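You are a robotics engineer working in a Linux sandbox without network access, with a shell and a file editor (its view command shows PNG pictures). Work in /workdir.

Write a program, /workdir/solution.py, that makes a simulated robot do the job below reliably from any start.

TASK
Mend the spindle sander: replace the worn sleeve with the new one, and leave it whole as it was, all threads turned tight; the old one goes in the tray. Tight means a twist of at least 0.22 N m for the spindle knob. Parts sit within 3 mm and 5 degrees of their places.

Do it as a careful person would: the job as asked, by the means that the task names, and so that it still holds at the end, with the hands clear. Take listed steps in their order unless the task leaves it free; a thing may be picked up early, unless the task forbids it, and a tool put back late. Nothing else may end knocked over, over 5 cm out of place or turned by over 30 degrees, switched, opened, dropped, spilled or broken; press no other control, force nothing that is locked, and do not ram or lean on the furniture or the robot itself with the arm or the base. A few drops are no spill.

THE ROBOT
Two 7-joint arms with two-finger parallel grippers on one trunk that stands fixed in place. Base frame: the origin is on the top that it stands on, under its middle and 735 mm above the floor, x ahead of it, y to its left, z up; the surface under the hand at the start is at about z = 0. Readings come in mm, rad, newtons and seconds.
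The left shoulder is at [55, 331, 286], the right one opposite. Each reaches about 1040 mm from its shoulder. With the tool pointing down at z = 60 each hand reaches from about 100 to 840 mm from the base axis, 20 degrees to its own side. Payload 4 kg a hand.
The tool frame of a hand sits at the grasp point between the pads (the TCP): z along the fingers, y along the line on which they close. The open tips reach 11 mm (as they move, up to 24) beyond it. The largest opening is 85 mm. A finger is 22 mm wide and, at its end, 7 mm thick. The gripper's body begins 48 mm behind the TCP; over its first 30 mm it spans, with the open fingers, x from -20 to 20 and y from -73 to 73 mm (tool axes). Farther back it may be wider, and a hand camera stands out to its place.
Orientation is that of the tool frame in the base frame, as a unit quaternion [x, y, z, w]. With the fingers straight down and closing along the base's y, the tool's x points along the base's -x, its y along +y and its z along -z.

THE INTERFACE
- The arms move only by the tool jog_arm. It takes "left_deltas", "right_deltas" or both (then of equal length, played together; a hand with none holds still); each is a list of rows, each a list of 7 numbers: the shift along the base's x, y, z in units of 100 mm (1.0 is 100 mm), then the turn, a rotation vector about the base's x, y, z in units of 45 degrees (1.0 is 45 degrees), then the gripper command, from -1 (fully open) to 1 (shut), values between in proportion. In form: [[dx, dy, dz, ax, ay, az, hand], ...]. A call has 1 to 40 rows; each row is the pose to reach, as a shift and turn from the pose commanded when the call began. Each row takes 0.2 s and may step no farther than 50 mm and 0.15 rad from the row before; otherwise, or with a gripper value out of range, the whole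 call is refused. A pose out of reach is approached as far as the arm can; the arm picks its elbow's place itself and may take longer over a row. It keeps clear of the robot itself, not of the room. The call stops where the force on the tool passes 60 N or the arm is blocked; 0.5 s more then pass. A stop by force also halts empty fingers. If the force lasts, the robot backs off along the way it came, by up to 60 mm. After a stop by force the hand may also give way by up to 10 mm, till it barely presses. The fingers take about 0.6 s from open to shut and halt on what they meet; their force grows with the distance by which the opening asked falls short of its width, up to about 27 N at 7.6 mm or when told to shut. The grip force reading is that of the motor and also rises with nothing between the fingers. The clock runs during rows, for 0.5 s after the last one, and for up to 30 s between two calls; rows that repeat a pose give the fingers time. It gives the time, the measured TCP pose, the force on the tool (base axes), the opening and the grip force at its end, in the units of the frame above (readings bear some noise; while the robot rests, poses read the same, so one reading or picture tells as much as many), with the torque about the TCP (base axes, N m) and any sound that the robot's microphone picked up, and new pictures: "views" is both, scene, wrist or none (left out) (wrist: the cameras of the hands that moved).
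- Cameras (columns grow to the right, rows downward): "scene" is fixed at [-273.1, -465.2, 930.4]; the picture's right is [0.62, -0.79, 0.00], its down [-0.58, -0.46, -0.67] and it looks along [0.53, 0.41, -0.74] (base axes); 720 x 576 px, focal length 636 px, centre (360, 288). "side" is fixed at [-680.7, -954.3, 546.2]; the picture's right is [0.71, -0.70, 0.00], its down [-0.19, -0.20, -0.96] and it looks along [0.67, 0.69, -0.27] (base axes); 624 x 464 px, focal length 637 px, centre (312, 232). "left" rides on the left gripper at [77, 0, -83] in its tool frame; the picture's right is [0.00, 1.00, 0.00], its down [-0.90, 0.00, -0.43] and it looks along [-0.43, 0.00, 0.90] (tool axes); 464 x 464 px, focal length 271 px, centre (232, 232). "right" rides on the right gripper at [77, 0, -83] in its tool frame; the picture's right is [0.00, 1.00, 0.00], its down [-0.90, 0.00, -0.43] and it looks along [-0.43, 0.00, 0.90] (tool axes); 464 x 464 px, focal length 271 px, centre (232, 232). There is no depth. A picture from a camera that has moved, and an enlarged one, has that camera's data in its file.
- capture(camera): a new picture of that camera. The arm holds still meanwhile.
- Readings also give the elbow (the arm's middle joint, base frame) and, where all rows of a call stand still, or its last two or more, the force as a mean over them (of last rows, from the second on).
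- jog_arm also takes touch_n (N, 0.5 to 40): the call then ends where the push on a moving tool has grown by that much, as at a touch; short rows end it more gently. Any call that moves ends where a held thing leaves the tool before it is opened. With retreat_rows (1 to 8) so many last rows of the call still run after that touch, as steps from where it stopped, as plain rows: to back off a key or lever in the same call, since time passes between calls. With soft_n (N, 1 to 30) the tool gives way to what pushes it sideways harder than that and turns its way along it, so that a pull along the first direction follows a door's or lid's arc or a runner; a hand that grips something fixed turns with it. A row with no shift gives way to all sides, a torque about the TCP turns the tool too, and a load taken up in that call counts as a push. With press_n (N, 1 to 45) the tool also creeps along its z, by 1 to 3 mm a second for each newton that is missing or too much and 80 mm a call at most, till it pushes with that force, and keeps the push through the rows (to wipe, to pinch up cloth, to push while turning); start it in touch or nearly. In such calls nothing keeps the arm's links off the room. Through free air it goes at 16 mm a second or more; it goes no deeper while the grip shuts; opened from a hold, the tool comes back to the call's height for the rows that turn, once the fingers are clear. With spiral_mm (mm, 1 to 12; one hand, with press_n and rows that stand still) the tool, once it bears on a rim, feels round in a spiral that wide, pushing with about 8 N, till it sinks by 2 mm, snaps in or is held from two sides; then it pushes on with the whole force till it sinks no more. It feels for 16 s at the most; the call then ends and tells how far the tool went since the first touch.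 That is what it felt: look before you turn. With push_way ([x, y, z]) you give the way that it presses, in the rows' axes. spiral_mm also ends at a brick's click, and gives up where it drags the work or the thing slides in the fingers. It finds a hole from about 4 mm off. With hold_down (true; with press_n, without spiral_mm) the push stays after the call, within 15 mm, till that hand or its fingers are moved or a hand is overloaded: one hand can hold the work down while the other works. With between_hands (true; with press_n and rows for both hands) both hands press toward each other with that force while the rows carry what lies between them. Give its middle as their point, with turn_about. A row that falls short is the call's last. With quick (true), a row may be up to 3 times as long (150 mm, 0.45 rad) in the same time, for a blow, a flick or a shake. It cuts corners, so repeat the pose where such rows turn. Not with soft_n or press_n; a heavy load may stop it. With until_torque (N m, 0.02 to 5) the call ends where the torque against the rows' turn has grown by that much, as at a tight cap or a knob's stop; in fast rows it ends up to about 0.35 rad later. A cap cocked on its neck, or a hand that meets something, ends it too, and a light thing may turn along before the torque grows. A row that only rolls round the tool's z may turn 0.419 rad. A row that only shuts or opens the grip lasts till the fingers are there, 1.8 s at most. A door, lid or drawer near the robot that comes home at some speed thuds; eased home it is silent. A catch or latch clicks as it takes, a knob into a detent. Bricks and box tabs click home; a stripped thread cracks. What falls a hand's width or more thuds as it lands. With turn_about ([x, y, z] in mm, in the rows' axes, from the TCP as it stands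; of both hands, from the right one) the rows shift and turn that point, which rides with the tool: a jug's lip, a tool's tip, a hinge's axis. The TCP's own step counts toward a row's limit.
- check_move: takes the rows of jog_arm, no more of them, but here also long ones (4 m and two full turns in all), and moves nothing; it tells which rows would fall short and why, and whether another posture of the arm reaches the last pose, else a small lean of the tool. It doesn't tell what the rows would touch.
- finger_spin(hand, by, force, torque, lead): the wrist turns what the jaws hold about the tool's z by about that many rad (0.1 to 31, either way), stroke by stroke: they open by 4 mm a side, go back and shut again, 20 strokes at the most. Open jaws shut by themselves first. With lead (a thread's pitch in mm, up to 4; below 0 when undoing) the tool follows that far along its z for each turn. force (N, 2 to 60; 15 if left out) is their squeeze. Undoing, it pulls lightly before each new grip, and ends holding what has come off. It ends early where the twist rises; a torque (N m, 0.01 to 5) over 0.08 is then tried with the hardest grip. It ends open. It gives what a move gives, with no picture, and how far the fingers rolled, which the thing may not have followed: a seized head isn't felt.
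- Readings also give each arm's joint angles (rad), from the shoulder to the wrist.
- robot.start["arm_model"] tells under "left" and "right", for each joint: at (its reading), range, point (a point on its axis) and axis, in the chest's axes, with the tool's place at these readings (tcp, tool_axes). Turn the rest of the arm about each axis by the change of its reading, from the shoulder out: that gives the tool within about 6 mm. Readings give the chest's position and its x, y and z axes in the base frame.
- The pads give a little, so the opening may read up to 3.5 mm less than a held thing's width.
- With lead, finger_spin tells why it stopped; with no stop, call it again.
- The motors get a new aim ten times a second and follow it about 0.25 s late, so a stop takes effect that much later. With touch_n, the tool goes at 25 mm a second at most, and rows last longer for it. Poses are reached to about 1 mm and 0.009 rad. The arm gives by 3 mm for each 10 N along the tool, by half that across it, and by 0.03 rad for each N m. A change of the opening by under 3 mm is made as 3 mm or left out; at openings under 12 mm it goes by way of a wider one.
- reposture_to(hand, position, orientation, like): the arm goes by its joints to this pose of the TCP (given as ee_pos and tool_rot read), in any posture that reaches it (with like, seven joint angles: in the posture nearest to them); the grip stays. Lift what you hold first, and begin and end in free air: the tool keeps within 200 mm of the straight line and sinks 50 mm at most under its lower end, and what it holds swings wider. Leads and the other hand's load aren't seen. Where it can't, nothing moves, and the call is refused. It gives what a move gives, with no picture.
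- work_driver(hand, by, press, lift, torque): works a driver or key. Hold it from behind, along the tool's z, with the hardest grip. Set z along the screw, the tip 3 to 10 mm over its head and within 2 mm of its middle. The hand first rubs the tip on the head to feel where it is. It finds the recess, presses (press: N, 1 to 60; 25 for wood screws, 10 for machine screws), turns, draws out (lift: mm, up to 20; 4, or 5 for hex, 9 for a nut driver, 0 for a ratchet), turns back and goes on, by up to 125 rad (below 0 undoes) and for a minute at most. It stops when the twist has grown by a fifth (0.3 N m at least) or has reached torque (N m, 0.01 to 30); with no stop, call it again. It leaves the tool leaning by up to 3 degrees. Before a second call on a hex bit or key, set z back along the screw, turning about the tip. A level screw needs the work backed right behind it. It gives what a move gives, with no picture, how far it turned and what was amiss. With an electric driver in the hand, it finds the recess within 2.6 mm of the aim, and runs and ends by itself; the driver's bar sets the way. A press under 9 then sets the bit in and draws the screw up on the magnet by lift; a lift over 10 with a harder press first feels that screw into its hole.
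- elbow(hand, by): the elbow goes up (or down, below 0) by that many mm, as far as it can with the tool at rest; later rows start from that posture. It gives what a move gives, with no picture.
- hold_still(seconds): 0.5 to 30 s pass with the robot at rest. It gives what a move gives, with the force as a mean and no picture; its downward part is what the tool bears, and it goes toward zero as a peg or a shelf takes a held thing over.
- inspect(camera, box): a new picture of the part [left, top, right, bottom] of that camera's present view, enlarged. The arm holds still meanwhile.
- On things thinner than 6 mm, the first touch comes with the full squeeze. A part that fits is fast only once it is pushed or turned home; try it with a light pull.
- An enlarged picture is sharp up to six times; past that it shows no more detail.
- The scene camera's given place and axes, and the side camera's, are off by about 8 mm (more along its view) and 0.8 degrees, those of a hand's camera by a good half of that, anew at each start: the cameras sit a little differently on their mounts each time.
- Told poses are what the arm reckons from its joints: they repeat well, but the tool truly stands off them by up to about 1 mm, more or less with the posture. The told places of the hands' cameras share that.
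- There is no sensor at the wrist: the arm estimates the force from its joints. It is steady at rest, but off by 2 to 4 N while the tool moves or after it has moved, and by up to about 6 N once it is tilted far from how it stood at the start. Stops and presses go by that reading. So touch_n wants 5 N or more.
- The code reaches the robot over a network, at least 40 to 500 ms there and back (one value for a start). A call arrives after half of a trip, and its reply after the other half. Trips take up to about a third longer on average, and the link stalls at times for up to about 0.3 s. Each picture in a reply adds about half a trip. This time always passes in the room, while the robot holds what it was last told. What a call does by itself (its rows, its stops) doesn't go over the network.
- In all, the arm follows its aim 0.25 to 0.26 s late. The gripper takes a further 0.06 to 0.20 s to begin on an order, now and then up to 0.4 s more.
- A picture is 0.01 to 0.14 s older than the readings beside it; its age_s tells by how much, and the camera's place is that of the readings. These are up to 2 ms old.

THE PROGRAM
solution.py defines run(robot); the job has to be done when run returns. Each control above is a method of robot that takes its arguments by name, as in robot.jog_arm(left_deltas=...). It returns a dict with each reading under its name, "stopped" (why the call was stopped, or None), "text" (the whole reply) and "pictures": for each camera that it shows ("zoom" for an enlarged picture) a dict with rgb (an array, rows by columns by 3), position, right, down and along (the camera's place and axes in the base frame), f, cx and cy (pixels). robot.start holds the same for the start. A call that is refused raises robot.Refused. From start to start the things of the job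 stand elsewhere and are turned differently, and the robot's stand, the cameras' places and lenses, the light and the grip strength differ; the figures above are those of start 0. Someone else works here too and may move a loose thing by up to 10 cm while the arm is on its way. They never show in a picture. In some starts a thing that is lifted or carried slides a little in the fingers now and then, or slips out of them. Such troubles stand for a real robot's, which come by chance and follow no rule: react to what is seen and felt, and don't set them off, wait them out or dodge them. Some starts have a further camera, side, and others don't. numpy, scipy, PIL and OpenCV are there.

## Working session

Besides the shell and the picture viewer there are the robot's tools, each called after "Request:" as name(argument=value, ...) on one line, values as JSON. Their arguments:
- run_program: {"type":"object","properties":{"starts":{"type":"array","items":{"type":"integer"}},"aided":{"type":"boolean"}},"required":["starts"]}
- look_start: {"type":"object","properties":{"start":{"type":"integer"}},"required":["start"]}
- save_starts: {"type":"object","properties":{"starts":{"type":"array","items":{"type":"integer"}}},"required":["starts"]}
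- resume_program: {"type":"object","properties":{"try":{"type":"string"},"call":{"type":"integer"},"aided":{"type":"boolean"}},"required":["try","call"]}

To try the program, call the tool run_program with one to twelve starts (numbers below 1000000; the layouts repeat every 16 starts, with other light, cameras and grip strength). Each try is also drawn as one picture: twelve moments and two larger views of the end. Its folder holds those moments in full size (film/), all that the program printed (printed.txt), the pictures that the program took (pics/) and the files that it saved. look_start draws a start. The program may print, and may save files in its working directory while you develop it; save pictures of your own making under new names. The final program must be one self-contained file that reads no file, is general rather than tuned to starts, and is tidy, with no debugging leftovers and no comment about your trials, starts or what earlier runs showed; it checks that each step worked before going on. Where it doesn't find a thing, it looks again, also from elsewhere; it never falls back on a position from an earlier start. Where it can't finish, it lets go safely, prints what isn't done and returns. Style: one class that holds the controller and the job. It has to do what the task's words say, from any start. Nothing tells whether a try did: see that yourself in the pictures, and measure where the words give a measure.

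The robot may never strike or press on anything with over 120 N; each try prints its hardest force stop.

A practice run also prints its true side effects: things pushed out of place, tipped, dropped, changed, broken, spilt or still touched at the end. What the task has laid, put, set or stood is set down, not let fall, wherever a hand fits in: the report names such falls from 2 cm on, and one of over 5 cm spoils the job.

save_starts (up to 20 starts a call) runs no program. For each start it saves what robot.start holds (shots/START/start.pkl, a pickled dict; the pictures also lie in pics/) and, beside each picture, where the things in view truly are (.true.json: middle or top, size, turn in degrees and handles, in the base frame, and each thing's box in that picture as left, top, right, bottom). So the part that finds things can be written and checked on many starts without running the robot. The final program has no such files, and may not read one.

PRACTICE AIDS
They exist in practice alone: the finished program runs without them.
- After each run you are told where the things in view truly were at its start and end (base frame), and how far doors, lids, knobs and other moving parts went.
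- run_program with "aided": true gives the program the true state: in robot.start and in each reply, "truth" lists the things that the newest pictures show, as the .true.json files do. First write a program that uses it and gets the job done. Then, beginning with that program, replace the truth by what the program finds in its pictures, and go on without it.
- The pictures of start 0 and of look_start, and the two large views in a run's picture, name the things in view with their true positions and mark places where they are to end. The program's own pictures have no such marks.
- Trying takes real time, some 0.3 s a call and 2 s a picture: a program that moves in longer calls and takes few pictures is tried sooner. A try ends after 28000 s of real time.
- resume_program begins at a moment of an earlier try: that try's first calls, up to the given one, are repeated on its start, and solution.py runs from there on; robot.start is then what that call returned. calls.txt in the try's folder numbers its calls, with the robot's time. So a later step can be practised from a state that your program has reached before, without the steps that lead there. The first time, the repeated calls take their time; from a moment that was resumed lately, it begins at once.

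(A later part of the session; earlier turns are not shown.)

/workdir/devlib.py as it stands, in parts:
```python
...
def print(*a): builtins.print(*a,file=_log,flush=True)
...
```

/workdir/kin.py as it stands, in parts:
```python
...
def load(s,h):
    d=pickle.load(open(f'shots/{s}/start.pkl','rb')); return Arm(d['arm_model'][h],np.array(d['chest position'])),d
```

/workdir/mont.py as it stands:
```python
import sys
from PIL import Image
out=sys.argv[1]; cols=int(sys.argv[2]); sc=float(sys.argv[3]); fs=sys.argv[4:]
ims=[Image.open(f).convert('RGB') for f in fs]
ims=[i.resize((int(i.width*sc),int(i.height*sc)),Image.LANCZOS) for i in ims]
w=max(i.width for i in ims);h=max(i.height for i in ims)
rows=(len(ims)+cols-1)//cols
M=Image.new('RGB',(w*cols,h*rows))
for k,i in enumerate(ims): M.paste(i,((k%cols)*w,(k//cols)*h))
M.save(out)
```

View /workdir/pics/m1.png

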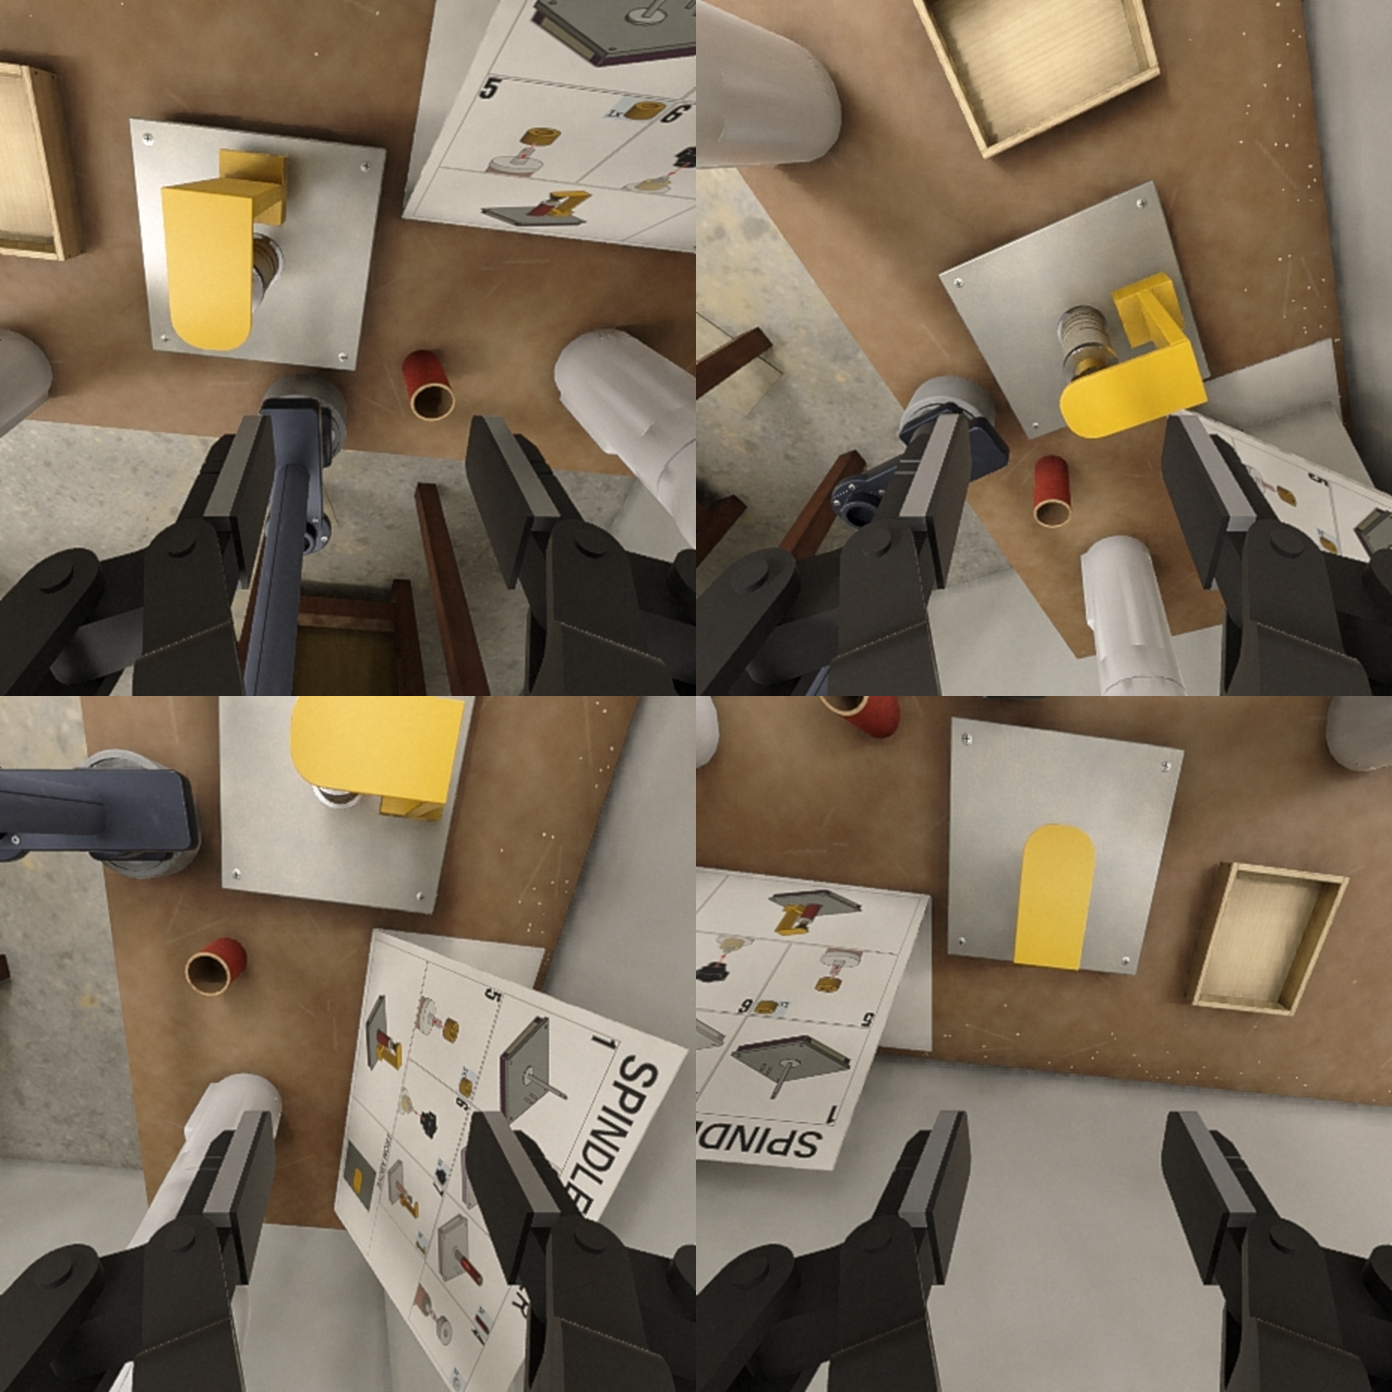

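View /workdir/pics/m2.png

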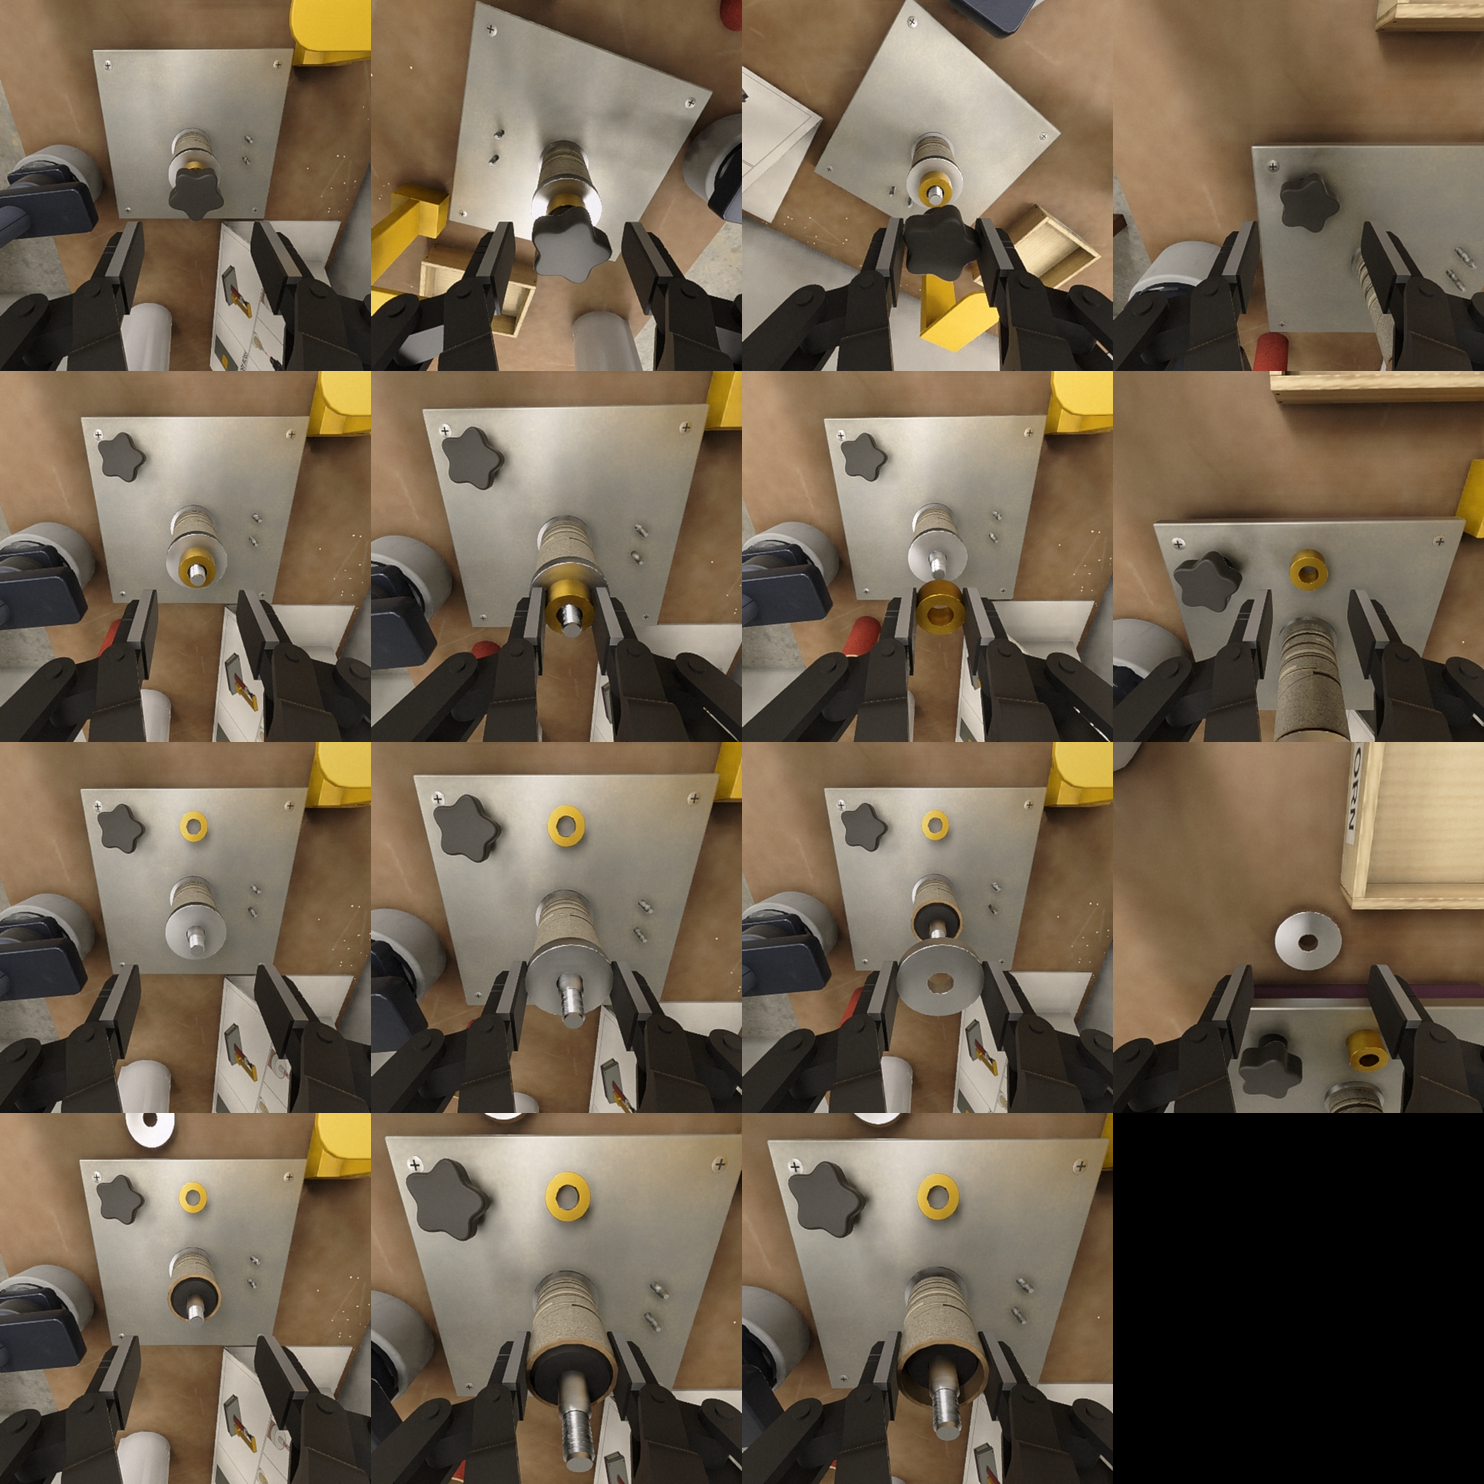

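View /workdir/pics/m3.png

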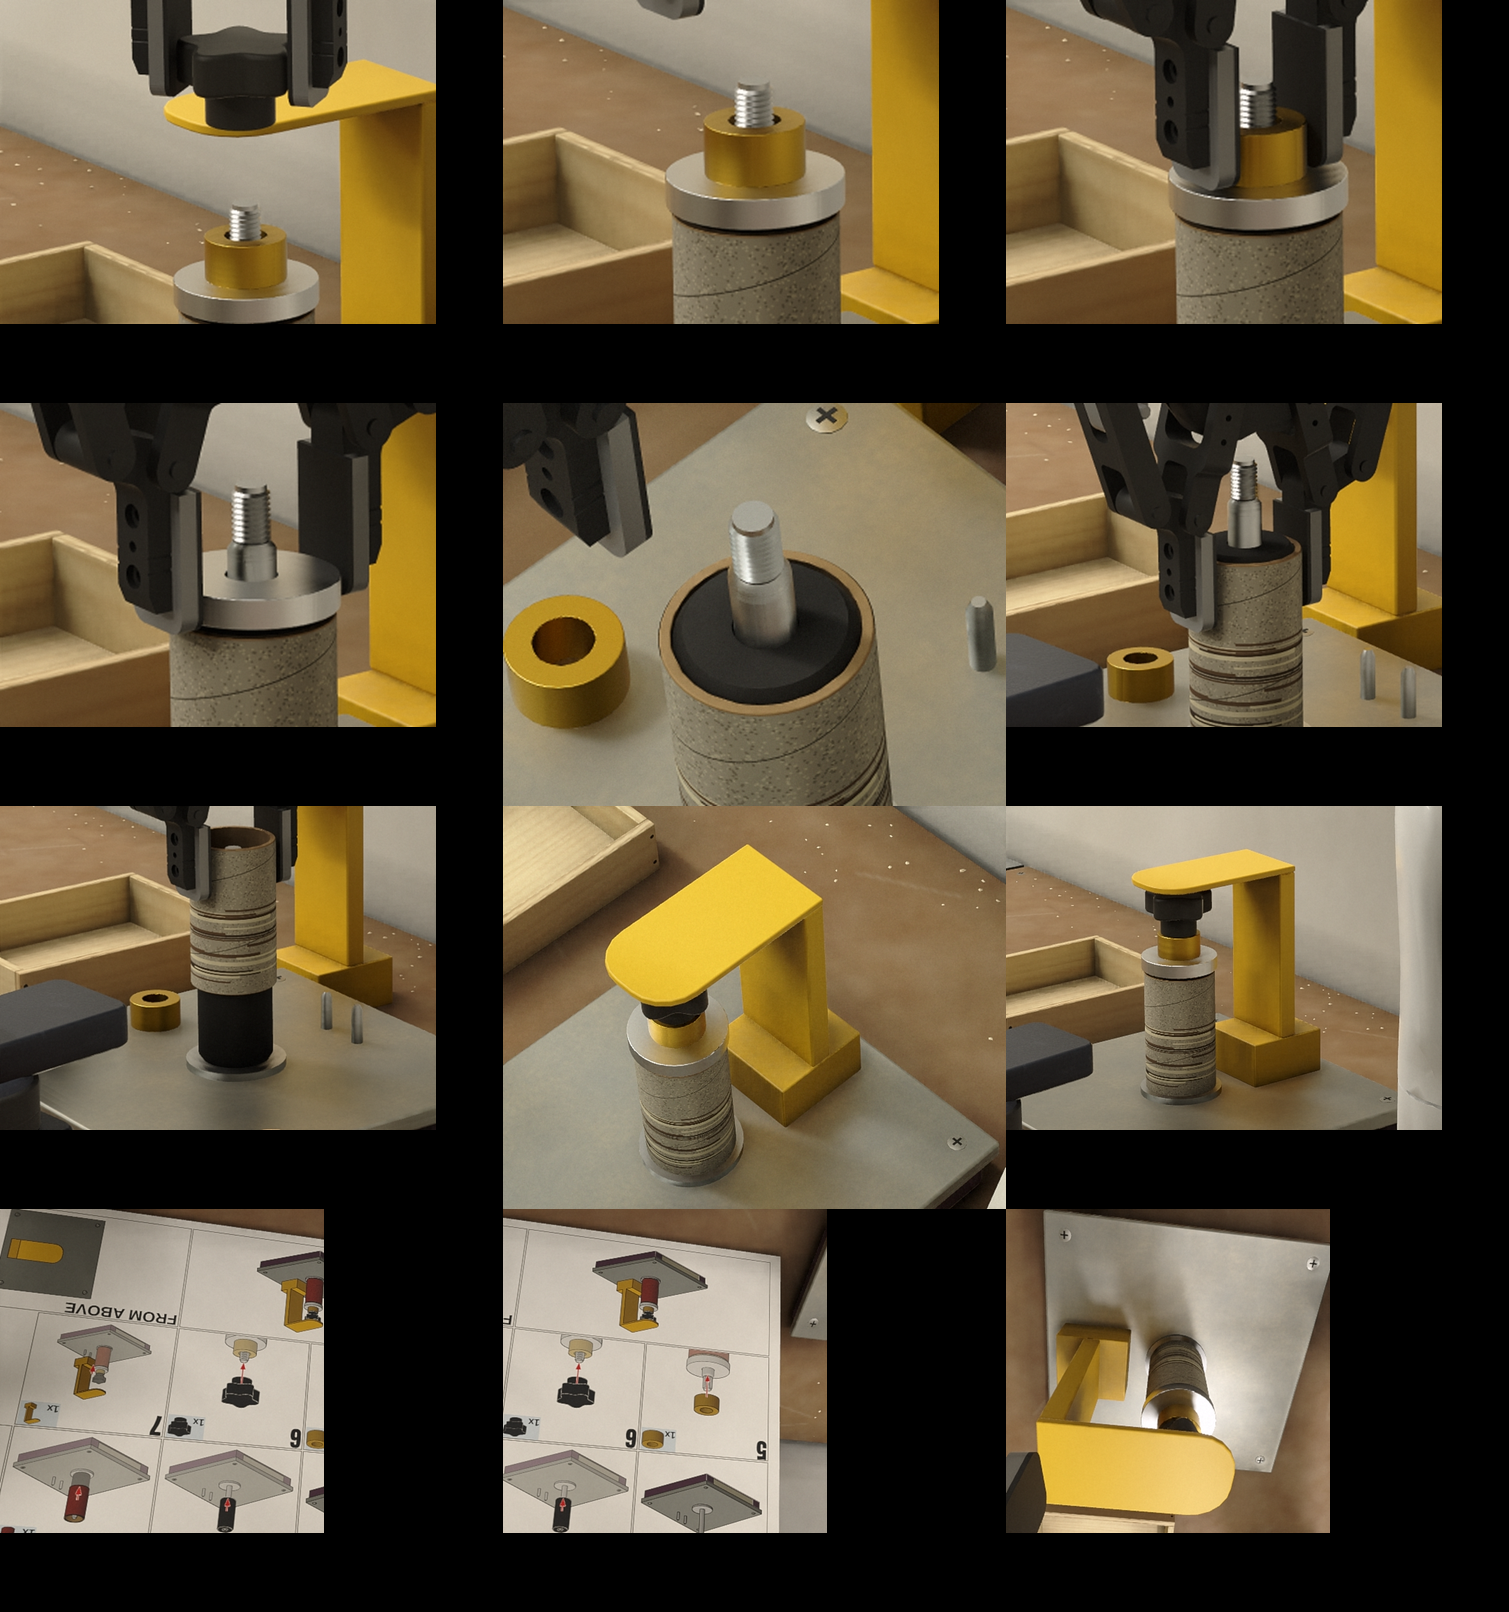

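```bash
cd /workdir && python3 mont.py pics/m1.png 6 0.55 $(for s in 0 1 2 3 4 5 6 7 8 9 10 11 12 13 14 15 16 17 18 19 100 101 102 103 1000 1001 1002 1003 1004 1005; do echo shots/$s/pics/000_right.png; done); python3 mont.py pics/m2.png 5 0.42 $(for s in 0 1 2 3 4 5 6 7 8 9 10 11 12 13 14 15 16 17 18 19 100 101 102 103 1000 1001 1002 1003 1004 1005; do echo shots/$s/pics/000_scene.png; done)
```

```text
(no output)
```

View /workdir/pics/m1.png

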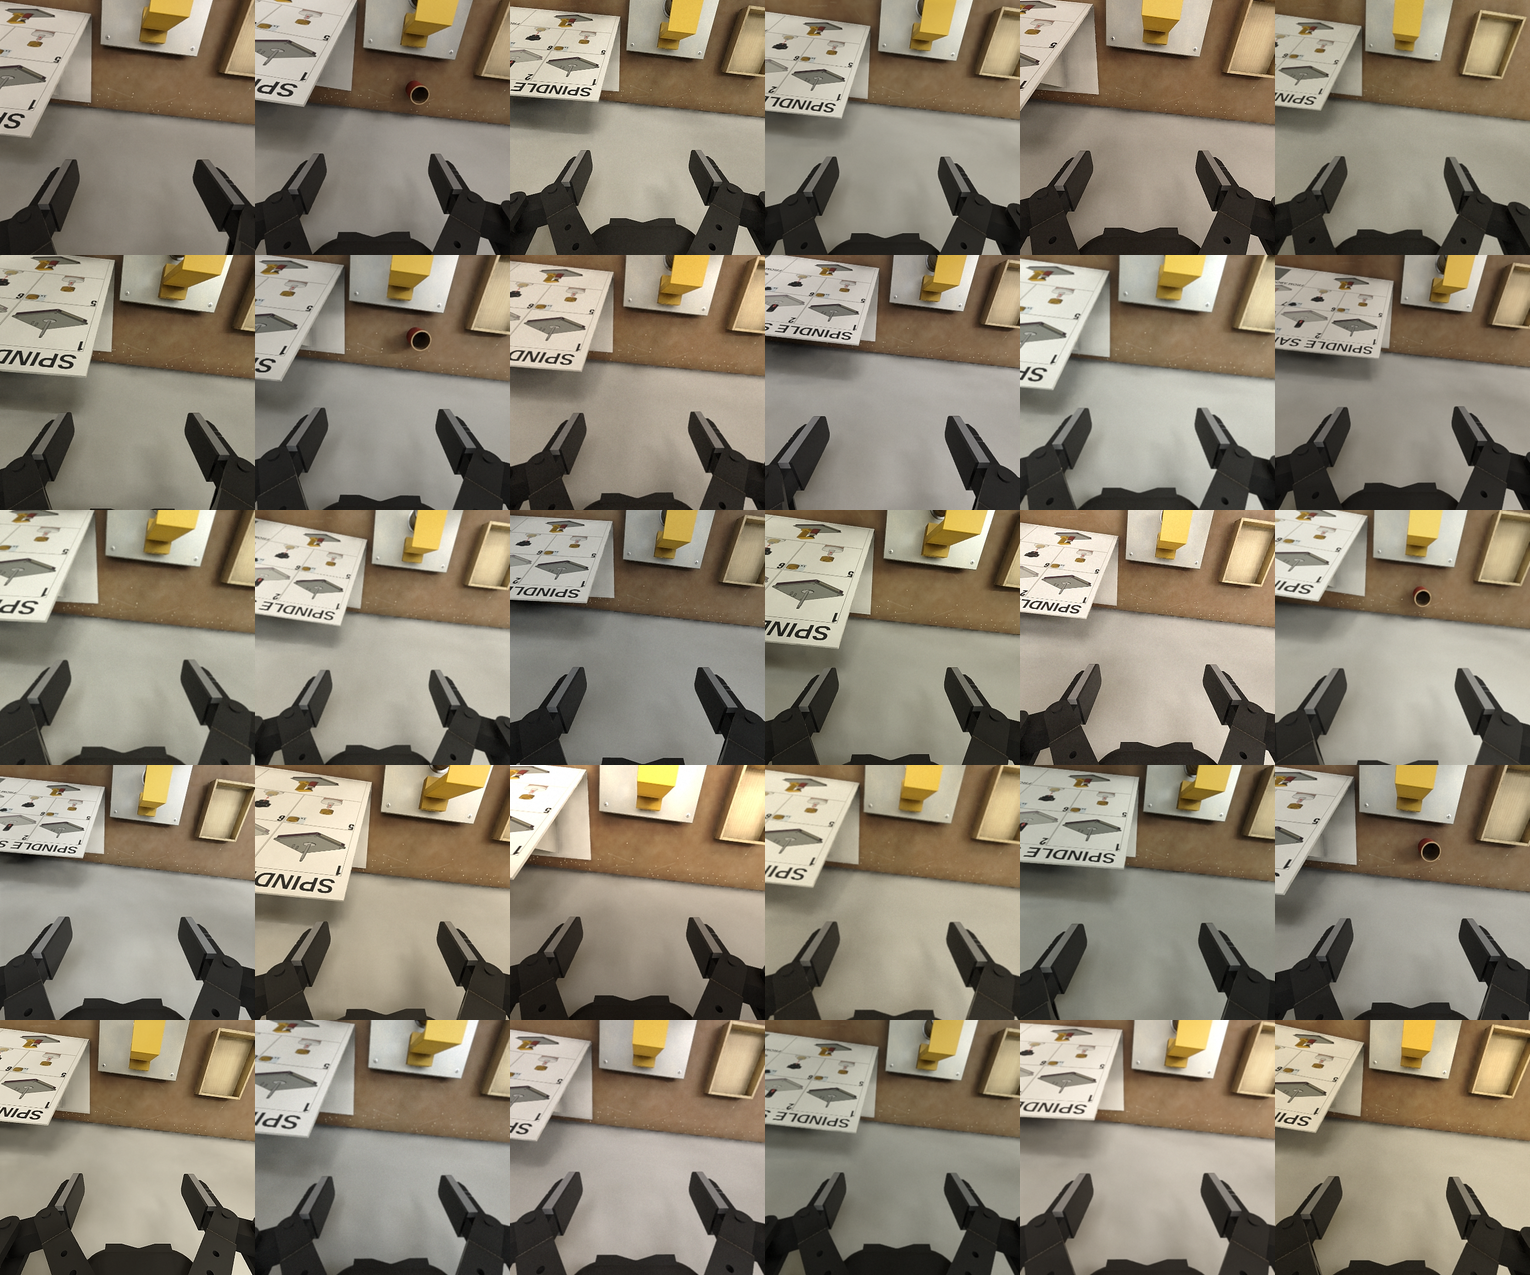

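View /workdir/pics/m2.png

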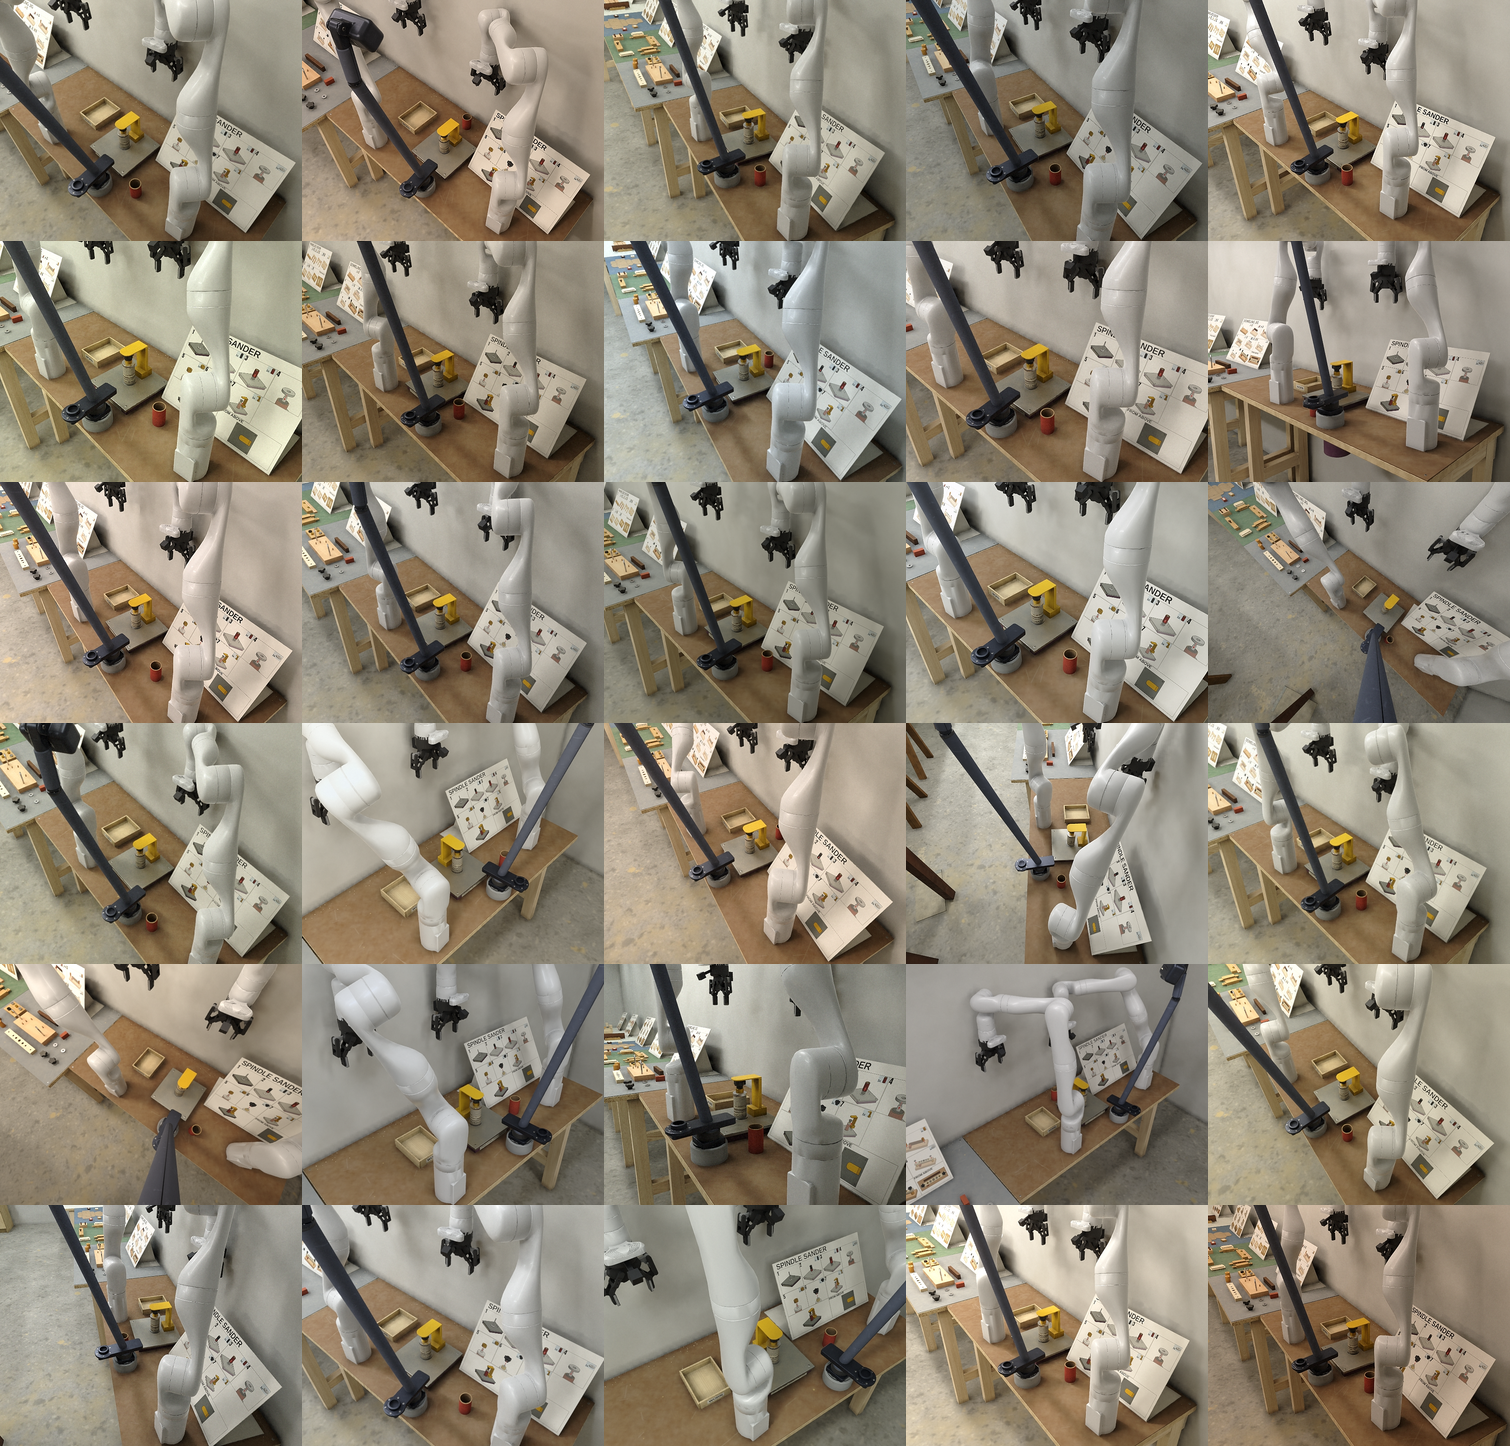

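```bash
cd /workdir && cat > t2.py <<'E'
import pickle,glob,os,numpy as np
from scipy.spatial.transform import Rotation as Rot
np.set_printoptions(precision=3,suppress=True,linewidth=200)
for s in sorted(int(os.path.basename(p)) for p in glob.glob('shots/*')):
    d=pickle.load(open(f'shots/{s}/start.pkl','rb'))
    out=[]
    for h in ('right','left'):
        c=d['pictures'][h]; R=Rot.from_quat(d[h+'_tool_rot']).as_matrix()
        out.append((np.round(R.T@(c['position']-np.array(d[h+'_ee_pos'])),1),np.round(R.T@c['along'],3),np.round(R.T@c['right'],3)))
    print(s,*out[0],out[1][0],np.round(d['right_joint angles'],2),np.round(d['left_joint angles'],2))
print(d.keys()); print(d['text']); print(d['arm_model']['right'])
E
python3 t2.py; cat runs/010_start0/calls.txt | tail -30 | cut -c1-200
```

```text
0 [ 75.7   0.2 -83.3] [-0.432  0.001  0.902] [ 0.     1.    -0.001] [ 77.4  -0.6 -84.6] [ 0.75  0.32 -0.03  1.44  0.01  1.38  2.36] [-1.35 -0.29 -0.88  1.59 -0.22  1.73 -2.69]
1 [ 77.7   0.5 -83.2] [-0.431 -0.001  0.902] [-0.002  1.    -0.   ] [ 76.6  -0.1 -84.1] [ 0.61  0.29 -0.17  1.5   0.05  1.36  2.36] [ 1.9  -0.51  1.34  1.5   0.5   1.74  2.65]
2 [ 74.3   0.3 -80. ] [-0.43   0.     0.903] [0.001 1.    0.   ] [ 76.7  -0.4 -84.3] [ 0.92  0.44  0.06  1.06 -0.03  1.65  2.28] [-0.3   0.02  0.17  1.52 -0.    1.61 -2.68]
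3 [ 76.8   0.4 -83.1] [-0.43   0.002  0.903] [ 0.002  1.    -0.001] [ 76.6  -0.1 -84.4] [ 0.92  0.44  0.06  1.07 -0.03  1.63  2.28] [ 0.35  0.18  0.95  1.56 -0.14  1.48 -2.53]
4 [ 76.9  -1.3 -83.3] [-0.432  0.001  0.902] [ 0.002  1.    -0.001] [ 77.3   0.2 -84.4] [0.81 0.37 0.   1.38 0.   1.4  2.33] [ 1.97 -0.65  0.97  1.64  0.55  1.86  2.2 ]
5 [ 76.6   0.9 -82.5] [-0.43  -0.001  0.903] [-0.002  1.     0.   ] [ 76.3   0.1 -84.1] [ 0.81  0.37 -0.03  1.11  0.01  1.66  2.31] [ 0.13  0.05  0.29  1.65 -0.01  1.45 -2.98]
6 [ 78.   -0.1 -83.4] [-0.431 -0.001  0.902] [-0.     1.     0.001] [ 76.7   0.8 -84.6] [ 0.87  0.42  0.02  1.3  -0.01  1.43  2.29] [-0.33  0.13  0.36  1.45 -0.04  1.57 -2.46]
7 [ 76.4  -0.8 -83.6] [-0.429 -0.001  0.903] [-0.002  1.     0.   ] [ 77.8  -0.1 -84.3] [ 0.86  0.43 -0.    1.28  0.    1.43  2.27] [-0.04  0.12  0.51  1.49 -0.06  1.55 -2.6 ]
8 [ 77.8  -0.7 -83.1] [-0.431  0.002  0.902] [ 0.002  1.    -0.001] [ 76.9   0.4 -84.4] [ 0.6   0.26 -0.16  1.42  0.04  1.46  2.38] [ 0.1  -0.   -0.06  1.74  0.    1.41  2.98]
9 [ 76.1   0.7 -83.3] [-0.43   0.001  0.903] [ 0.     1.    -0.001] [ 76.9  -0.6 -84.3] [ 0.89  0.4   0.1   0.99 -0.04  1.76  2.33] [ 0.29  0.18  0.85  1.49 -0.14  1.53 -2.58]
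10 [ 76.2  -0.5 -83.3] [-0.43  -0.003  0.903] [-0.002  1.     0.002] [ 78.4  -0.3 -83.9] [ 0.81  0.4  -0.05  1.33  0.02  1.41  2.29] [ 0.13  0.09  0.6   1.41 -0.05  1.66 -2.68]
11 [ 77.5   0.5 -83.7] [-0.431 -0.001  0.902] [-0.001  1.     0.001] [ 76.7   0.1 -84.4] [ 0.96  0.39  0.22  1.   -0.09  1.76  2.37] [-0.28 -0.01 -0.    1.46  0.    1.7  -2.87]
12 [ 77.8  -0.4 -83.2] [-0.432  0.001  0.902] [-0.001  1.    -0.001] [ 77.    0.6 -83.9] [ 0.9   0.46 -0.    1.23  0.    1.45  2.24] [-0.57 -0.06 -0.18  1.49 -0.01  1.71 -2.74]
13 [ 77.2   0.7 -82.8] [-0.429  0.001  0.903] [ 0.  1. -0.] [ 76.3   0.2 -83.9] [ 0.71  0.24 -0.01  1.3   0.    1.6   2.42] [ 0.02  0.02 -0.15  1.75  0.    1.37  2.97]
14 [ 78.    0.1 -83.3] [-0.431 -0.001  0.902] [-0.     1.     0.001] [ 76.6   0.5 -84.2] [0.74 0.27 0.   1.26 0.   1.61 2.4 ] [ 1.76 -0.6   1.2   1.64  0.56  1.72  2.6 ]
15 [ 77.4   1.2 -83.5] [-0.429  0.     0.903] [-0.  1. -0.] [ 76.4  -0.3 -84.1] [ 0.9   0.42  0.06  1.3  -0.02  1.42  2.31] [-0.05  0.07  0.46  1.63 -0.03  1.45 -2.62]
16 [ 75.8  -0.7 -83.4] [-0.431 -0.001  0.902] [-0.     1.     0.001] [ 77.3  -0.7 -84.3] [ 0.78  0.32  0.01  1.17 -0.    1.66  2.37] [ 1.84 -0.43  1.41  1.49  0.43  1.71  2.75]
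17 [ 77.7  -0.8 -83.6] [-0.43   0.001  0.903] [-0.001  1.    -0.002] [ 77.1   0.3 -84.6] [ 0.8   0.33  0.02  1.23 -0.    1.58  2.36] [-0.98  0.89 -2.    1.65  0.82  1.84  2.22]
18 [ 77.4  -0.1 -83.3] [-0.43   0.     0.903] [-0.001  1.    -0.001] [ 77.1   0.1 -84.1] [ 0.92  0.51  0.03  0.74 -0.02  1.89  2.24] [-0.46 -0.02  0.08  1.63  0.    1.53 -2.6 ]
19 [ 78.    0.1 -83. ] [-0.43  -0.     0.903] [0.001 1.    0.001] [ 76.7   0.5 -84.3] [ 1.32  0.45  0.78  1.36 -0.31  1.46  2.58] [-1.25 -0.24 -0.91  1.67 -0.19  1.62 -2.8 ]
100 [ 76.2   1.  -83.1] [-0.43   0.     0.903] [0.002 1.    0.001] [ 76.7  -0.2 -84.2] [ 0.81  0.35  0.02  1.4  -0.01  1.39  2.34] [ 1.74 -0.52  0.97  1.59  0.43  1.83  2.42]
101 [ 76.3  -0.9 -83.1] [-0.43  -0.     0.903] [-0.  1.  0.] [ 76.9   0.  -84.2] [ 0.79  0.32  0.01  1.35 -0.    1.47  2.37] [ 1.85 -0.43  1.44  1.55  0.43  1.64  2.75]
102 [ 77.7  -0.6 -83.3] [-0.432  0.001  0.902] [-0.     1.    -0.001] [ 77.1   0.2 -84.3] [ 1.31  0.44  0.82  1.19 -0.32  1.64  2.57] [-1.11 -0.1  -0.56  1.61 -0.05  1.61 -2.59]
103 [ 77.9  -0.3 -83.7] [-0.43   0.001  0.903] [-0.001  1.    -0.002] [ 76.6   0.3 -84.3] [ 0.92  0.46  0.03  1.23 -0.01  1.45  2.25] [-0.1   0.15  0.35  1.41 -0.05  1.58 -2.69]
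1000 [ 75.6   0.9 -82.7] [-0.43  -0.     0.903] [0. 1. 0.] [ 76.8  -0.3 -84.6] [ 0.81  0.34  0.02  1.22 -0.01  1.58  2.34] [ 1.87 -0.38  1.55  1.63  0.38  1.52  2.8 ]
1001 [ 77.7   0.5 -83.3] [-0.432  0.     0.902] [ 0.  1. -0.] [ 77.5  -0.  -83.6] [ 0.92  0.44  0.08  1.26 -0.03  1.44  2.29] [-0.    0.11  0.58  1.52 -0.06  1.53 -2.56]
1002 [ 77.4   1.1 -83.2] [-0.43  -0.001  0.903] [-0.001  1.     0.   ] [ 76.2   0.1 -84.7] [ 0.92  0.44  0.05  1.13 -0.02  1.57  2.27] [ 0.14  0.15  0.66  1.47 -0.09  1.54 -2.61]
1003 [ 76.8  -1.3 -83.2] [-0.431 -0.     0.902] [-0.001  1.     0.   ] [ 77.1   0.1 -84.5] [ 0.9   0.42  0.06  1.06 -0.02  1.66  2.3 ] [-0.06  0.1   0.32  1.58 -0.03  1.47 -2.76]
1004 [ 75.7   0.2 -83.2] [-0.43   0.001  0.903] [ 0.001  1.    -0.   ] [ 76.9  -0.2 -84. ] [ 0.92  0.44  0.06  1.09 -0.03  1.61  2.27] [ 0.44  0.17  0.92  1.61 -0.13  1.44 -2.65]
1005 [ 77.7  -0.2 -83.3] [-0.431 -0.001  0.903] [-0.  1.  0.] [ 76.5   0.4 -84.3] [ 0.78  0.34 -0.02  1.21  0.    1.59  2.34] [ 0.26  0.22  0.82  1.44 -0.16  1.56 -2.59]
dict_keys(['stopped', 'text', 'time', 'left_ee_pos', 'left_tool_rot', 'left_wrist_force', 'left_ft_torque', 'left_width', 'left_finger_force', 'left_joint angles', 'left_elbow', 'right_ee_pos', 'right_tool_rot', 'right_wrist_force', 'right_ft_torque', 'right_width', 'right_finger_force', 'right_joint angles', 'right_elbow', 'chest position', 'chest axes', 'pictures', 'arm_model'])
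time: 0.0
left_ee_pos: [425.2, 472.1, 380.2]
left_tool_rot: [0.0, 1.0, 0.0, 0.0]
left_wrist_force: [0.0, 0.0, 0.0]
left_ft_torque: [0.0, 0.0, 0.0]
left_width: 85.2
left_finger_force: 0.1
left_joint angles: [0.257, 0.218, 0.819, 1.436, -0.159, 1.555, -2.59]
left_elbow: [154.0, 313.1, 696.0]
right_ee_pos: [376.2, -4.5, 379.9]
right_tool_rot: [0.0, 1.0, 0.001, 0.0]
right_wrist_force: [0.0, 0.0, 0.0]
right_ft_torque: [0.0, 0.0, 0.0]
right_width: 85.2
right_finger_force: 0.0
right_joint angles: [0.782, 0.337, -0.021, 1.213, 0.005, 1.592, 2.339]
right_elbow: [162.8, -236.0, 682.9]
chest position: [-0.0, -0.0, 285.7]
chest axes: [[1.0, 0.0, 0.0], [0.0, 1.0, 0.0], [0.0, 0.0, 1.0]]
{'at': [0.78261, 0.33755, -0.02094, 1.21248, 0.00593, 1.59087, 2.33857], 'range': [[-3.05433, 3.05433], [-2.19911, 2.19911], [-3.05433, 3.05433], [0.03491, 2.53073], [-3.05433, 3.05433], [-2.04204, 2.04204], [-3.05433, 3.05433]], 'point': [[60.0, -330.0, -128.3], [63.8, -333.8, 0.0], [117.7, -289.2, 198.5], [162.5, -235.6, 397.1], [302.8, -81.4, 401.5], [376.3, -5.1, 403.7], [376.1, -4.8, 236.2]], 'axis': [[0.0, 0.0, 1.0], [-0.7051, 0.7091, 0.0], [-0.2349, -0.2336, -0.9435], [-0.719, 0.695, 0.0069], [-0.695, -0.7188, -0.0208], [-0.7189, 0.6951, 0.001], [0.0002, -0.0012, 1.0]], 'slides': [False, False, False, False, False, False, False], 'tcp': [376.1, -4.6, 94.2], 'tool_axes': [[-1.0, 0.0008, 0.0002], [0.0008, 1.0, 0.0012], [-0.0002, 0.0012, -1.0]]}
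70 172.1 s jog_arm
71 173.5 s jog_arm
72 173.7 s inspect
73 175.4 s jog_arm
74 176.7 s jog_arm
75 178.1 s jog_arm
76 179.8 s jog_arm
77 181.3 s jog_arm
78 182.3 s jog_arm
79 183.8 s jog_arm
80 184.8 s jog_arm
81 186.2 s jog_arm
82 187.8 s jog_arm
83 188.0 s inspect
84 190.1 s jog_arm
85 191.8 s jog_arm
86 193.4 s jog_arm
87 195.2 s jog_arm
88 196.6 s jog_arm
89 197.7 s jog_arm
90 199.2 s jog_arm
91 200.6 s jog_arm
92 200.8 s capture
93 201.1 s inspect
94 202.8 s jog_arm
95 204.4 s jog_arm
96 204.6 s inspect
97 206.3 s jog_arm
98 208.3 s jog_arm
99 208.4 s inspect
```

```bash
mkdir -p /workdir/dev && cd /workdir/dev && cat > tri.py <<'E'
import json,numpy as np,cv2,sys
from scipy.spatial.transform import Rotation as Rot
from scipy.optimize import least_squares
np.set_printoptions(precision=2,suppress=True,linewidth=200)
def load(f):
    j=json.load(open(f+'.json')); j={k:np.array(v) for k,v in j.items()}
    j['rgb']=cv2.imread(f+'.png')[:,:,::-1].copy(); j['R']=np.c_[j['right'],j['down'],j['along']]; return j
def proj(c,X,d=np.zeros(6)):
    R=c['R']@Rot.from_rotvec(d[3:]).as_matrix(); p=c['position']+c['R']@d[:3]
    v=(np.atleast_2d(X)-p)@R; return v[:,:2]/v[:,2:]*c['f']+[c['cx'],c['cy']]
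def back(c,uv,z,d=np.zeros(6)):
    R=c['R']@Rot.from_rotvec(d[3:]).as_matrix(); p=c['position']+c['R']@d[:3]
    r=np.c_[(np.atleast_2d(uv)-[c['cx'],c['cy']])/c['f'],np.ones(len(np.atleast_2d(uv)))]@R.T
    return p+r*((z-p[2])/r[:,2:])
if __name__=='__main__':
    P='../runs/016_start0/pics/'
    S=Rot.from_euler('z',-7,degrees=True).as_matrix()
    pts={'009_right':[(130,118),(386,149),(355,371),(154,349)],'010_right':[(939-696,272),(1153-696,182),(1210-696,376),(1030-696,439)],'013_right':[(951-696,717-696),(1184-696,751-696),(1135-696,974-696),(948-696,955-696)]}
    for k,v in pts.items():
        c=load(P+k); print(k,((back(c,np.array(v)/1.5,32)-[186,32,0])@S)[:,:2].ravel())
E
python3 tri.py; cd ..; python3 mont.py pics/m1.png 2 1.2 runs/016_start0/pics/00[3678]_zoom.png
```

```text
009_right [ 109.3   101.6   111.51 -111.   -103.08 -111.74 -102.43   99.9 ]
010_right [ -96.41  104.7   114.24  101.98  116.12 -109.59  -96.52 -110.69]
013_right [-106.41  -99.   -106.82  113.31  103.66  113.97  107.49  -97.8 ]
```

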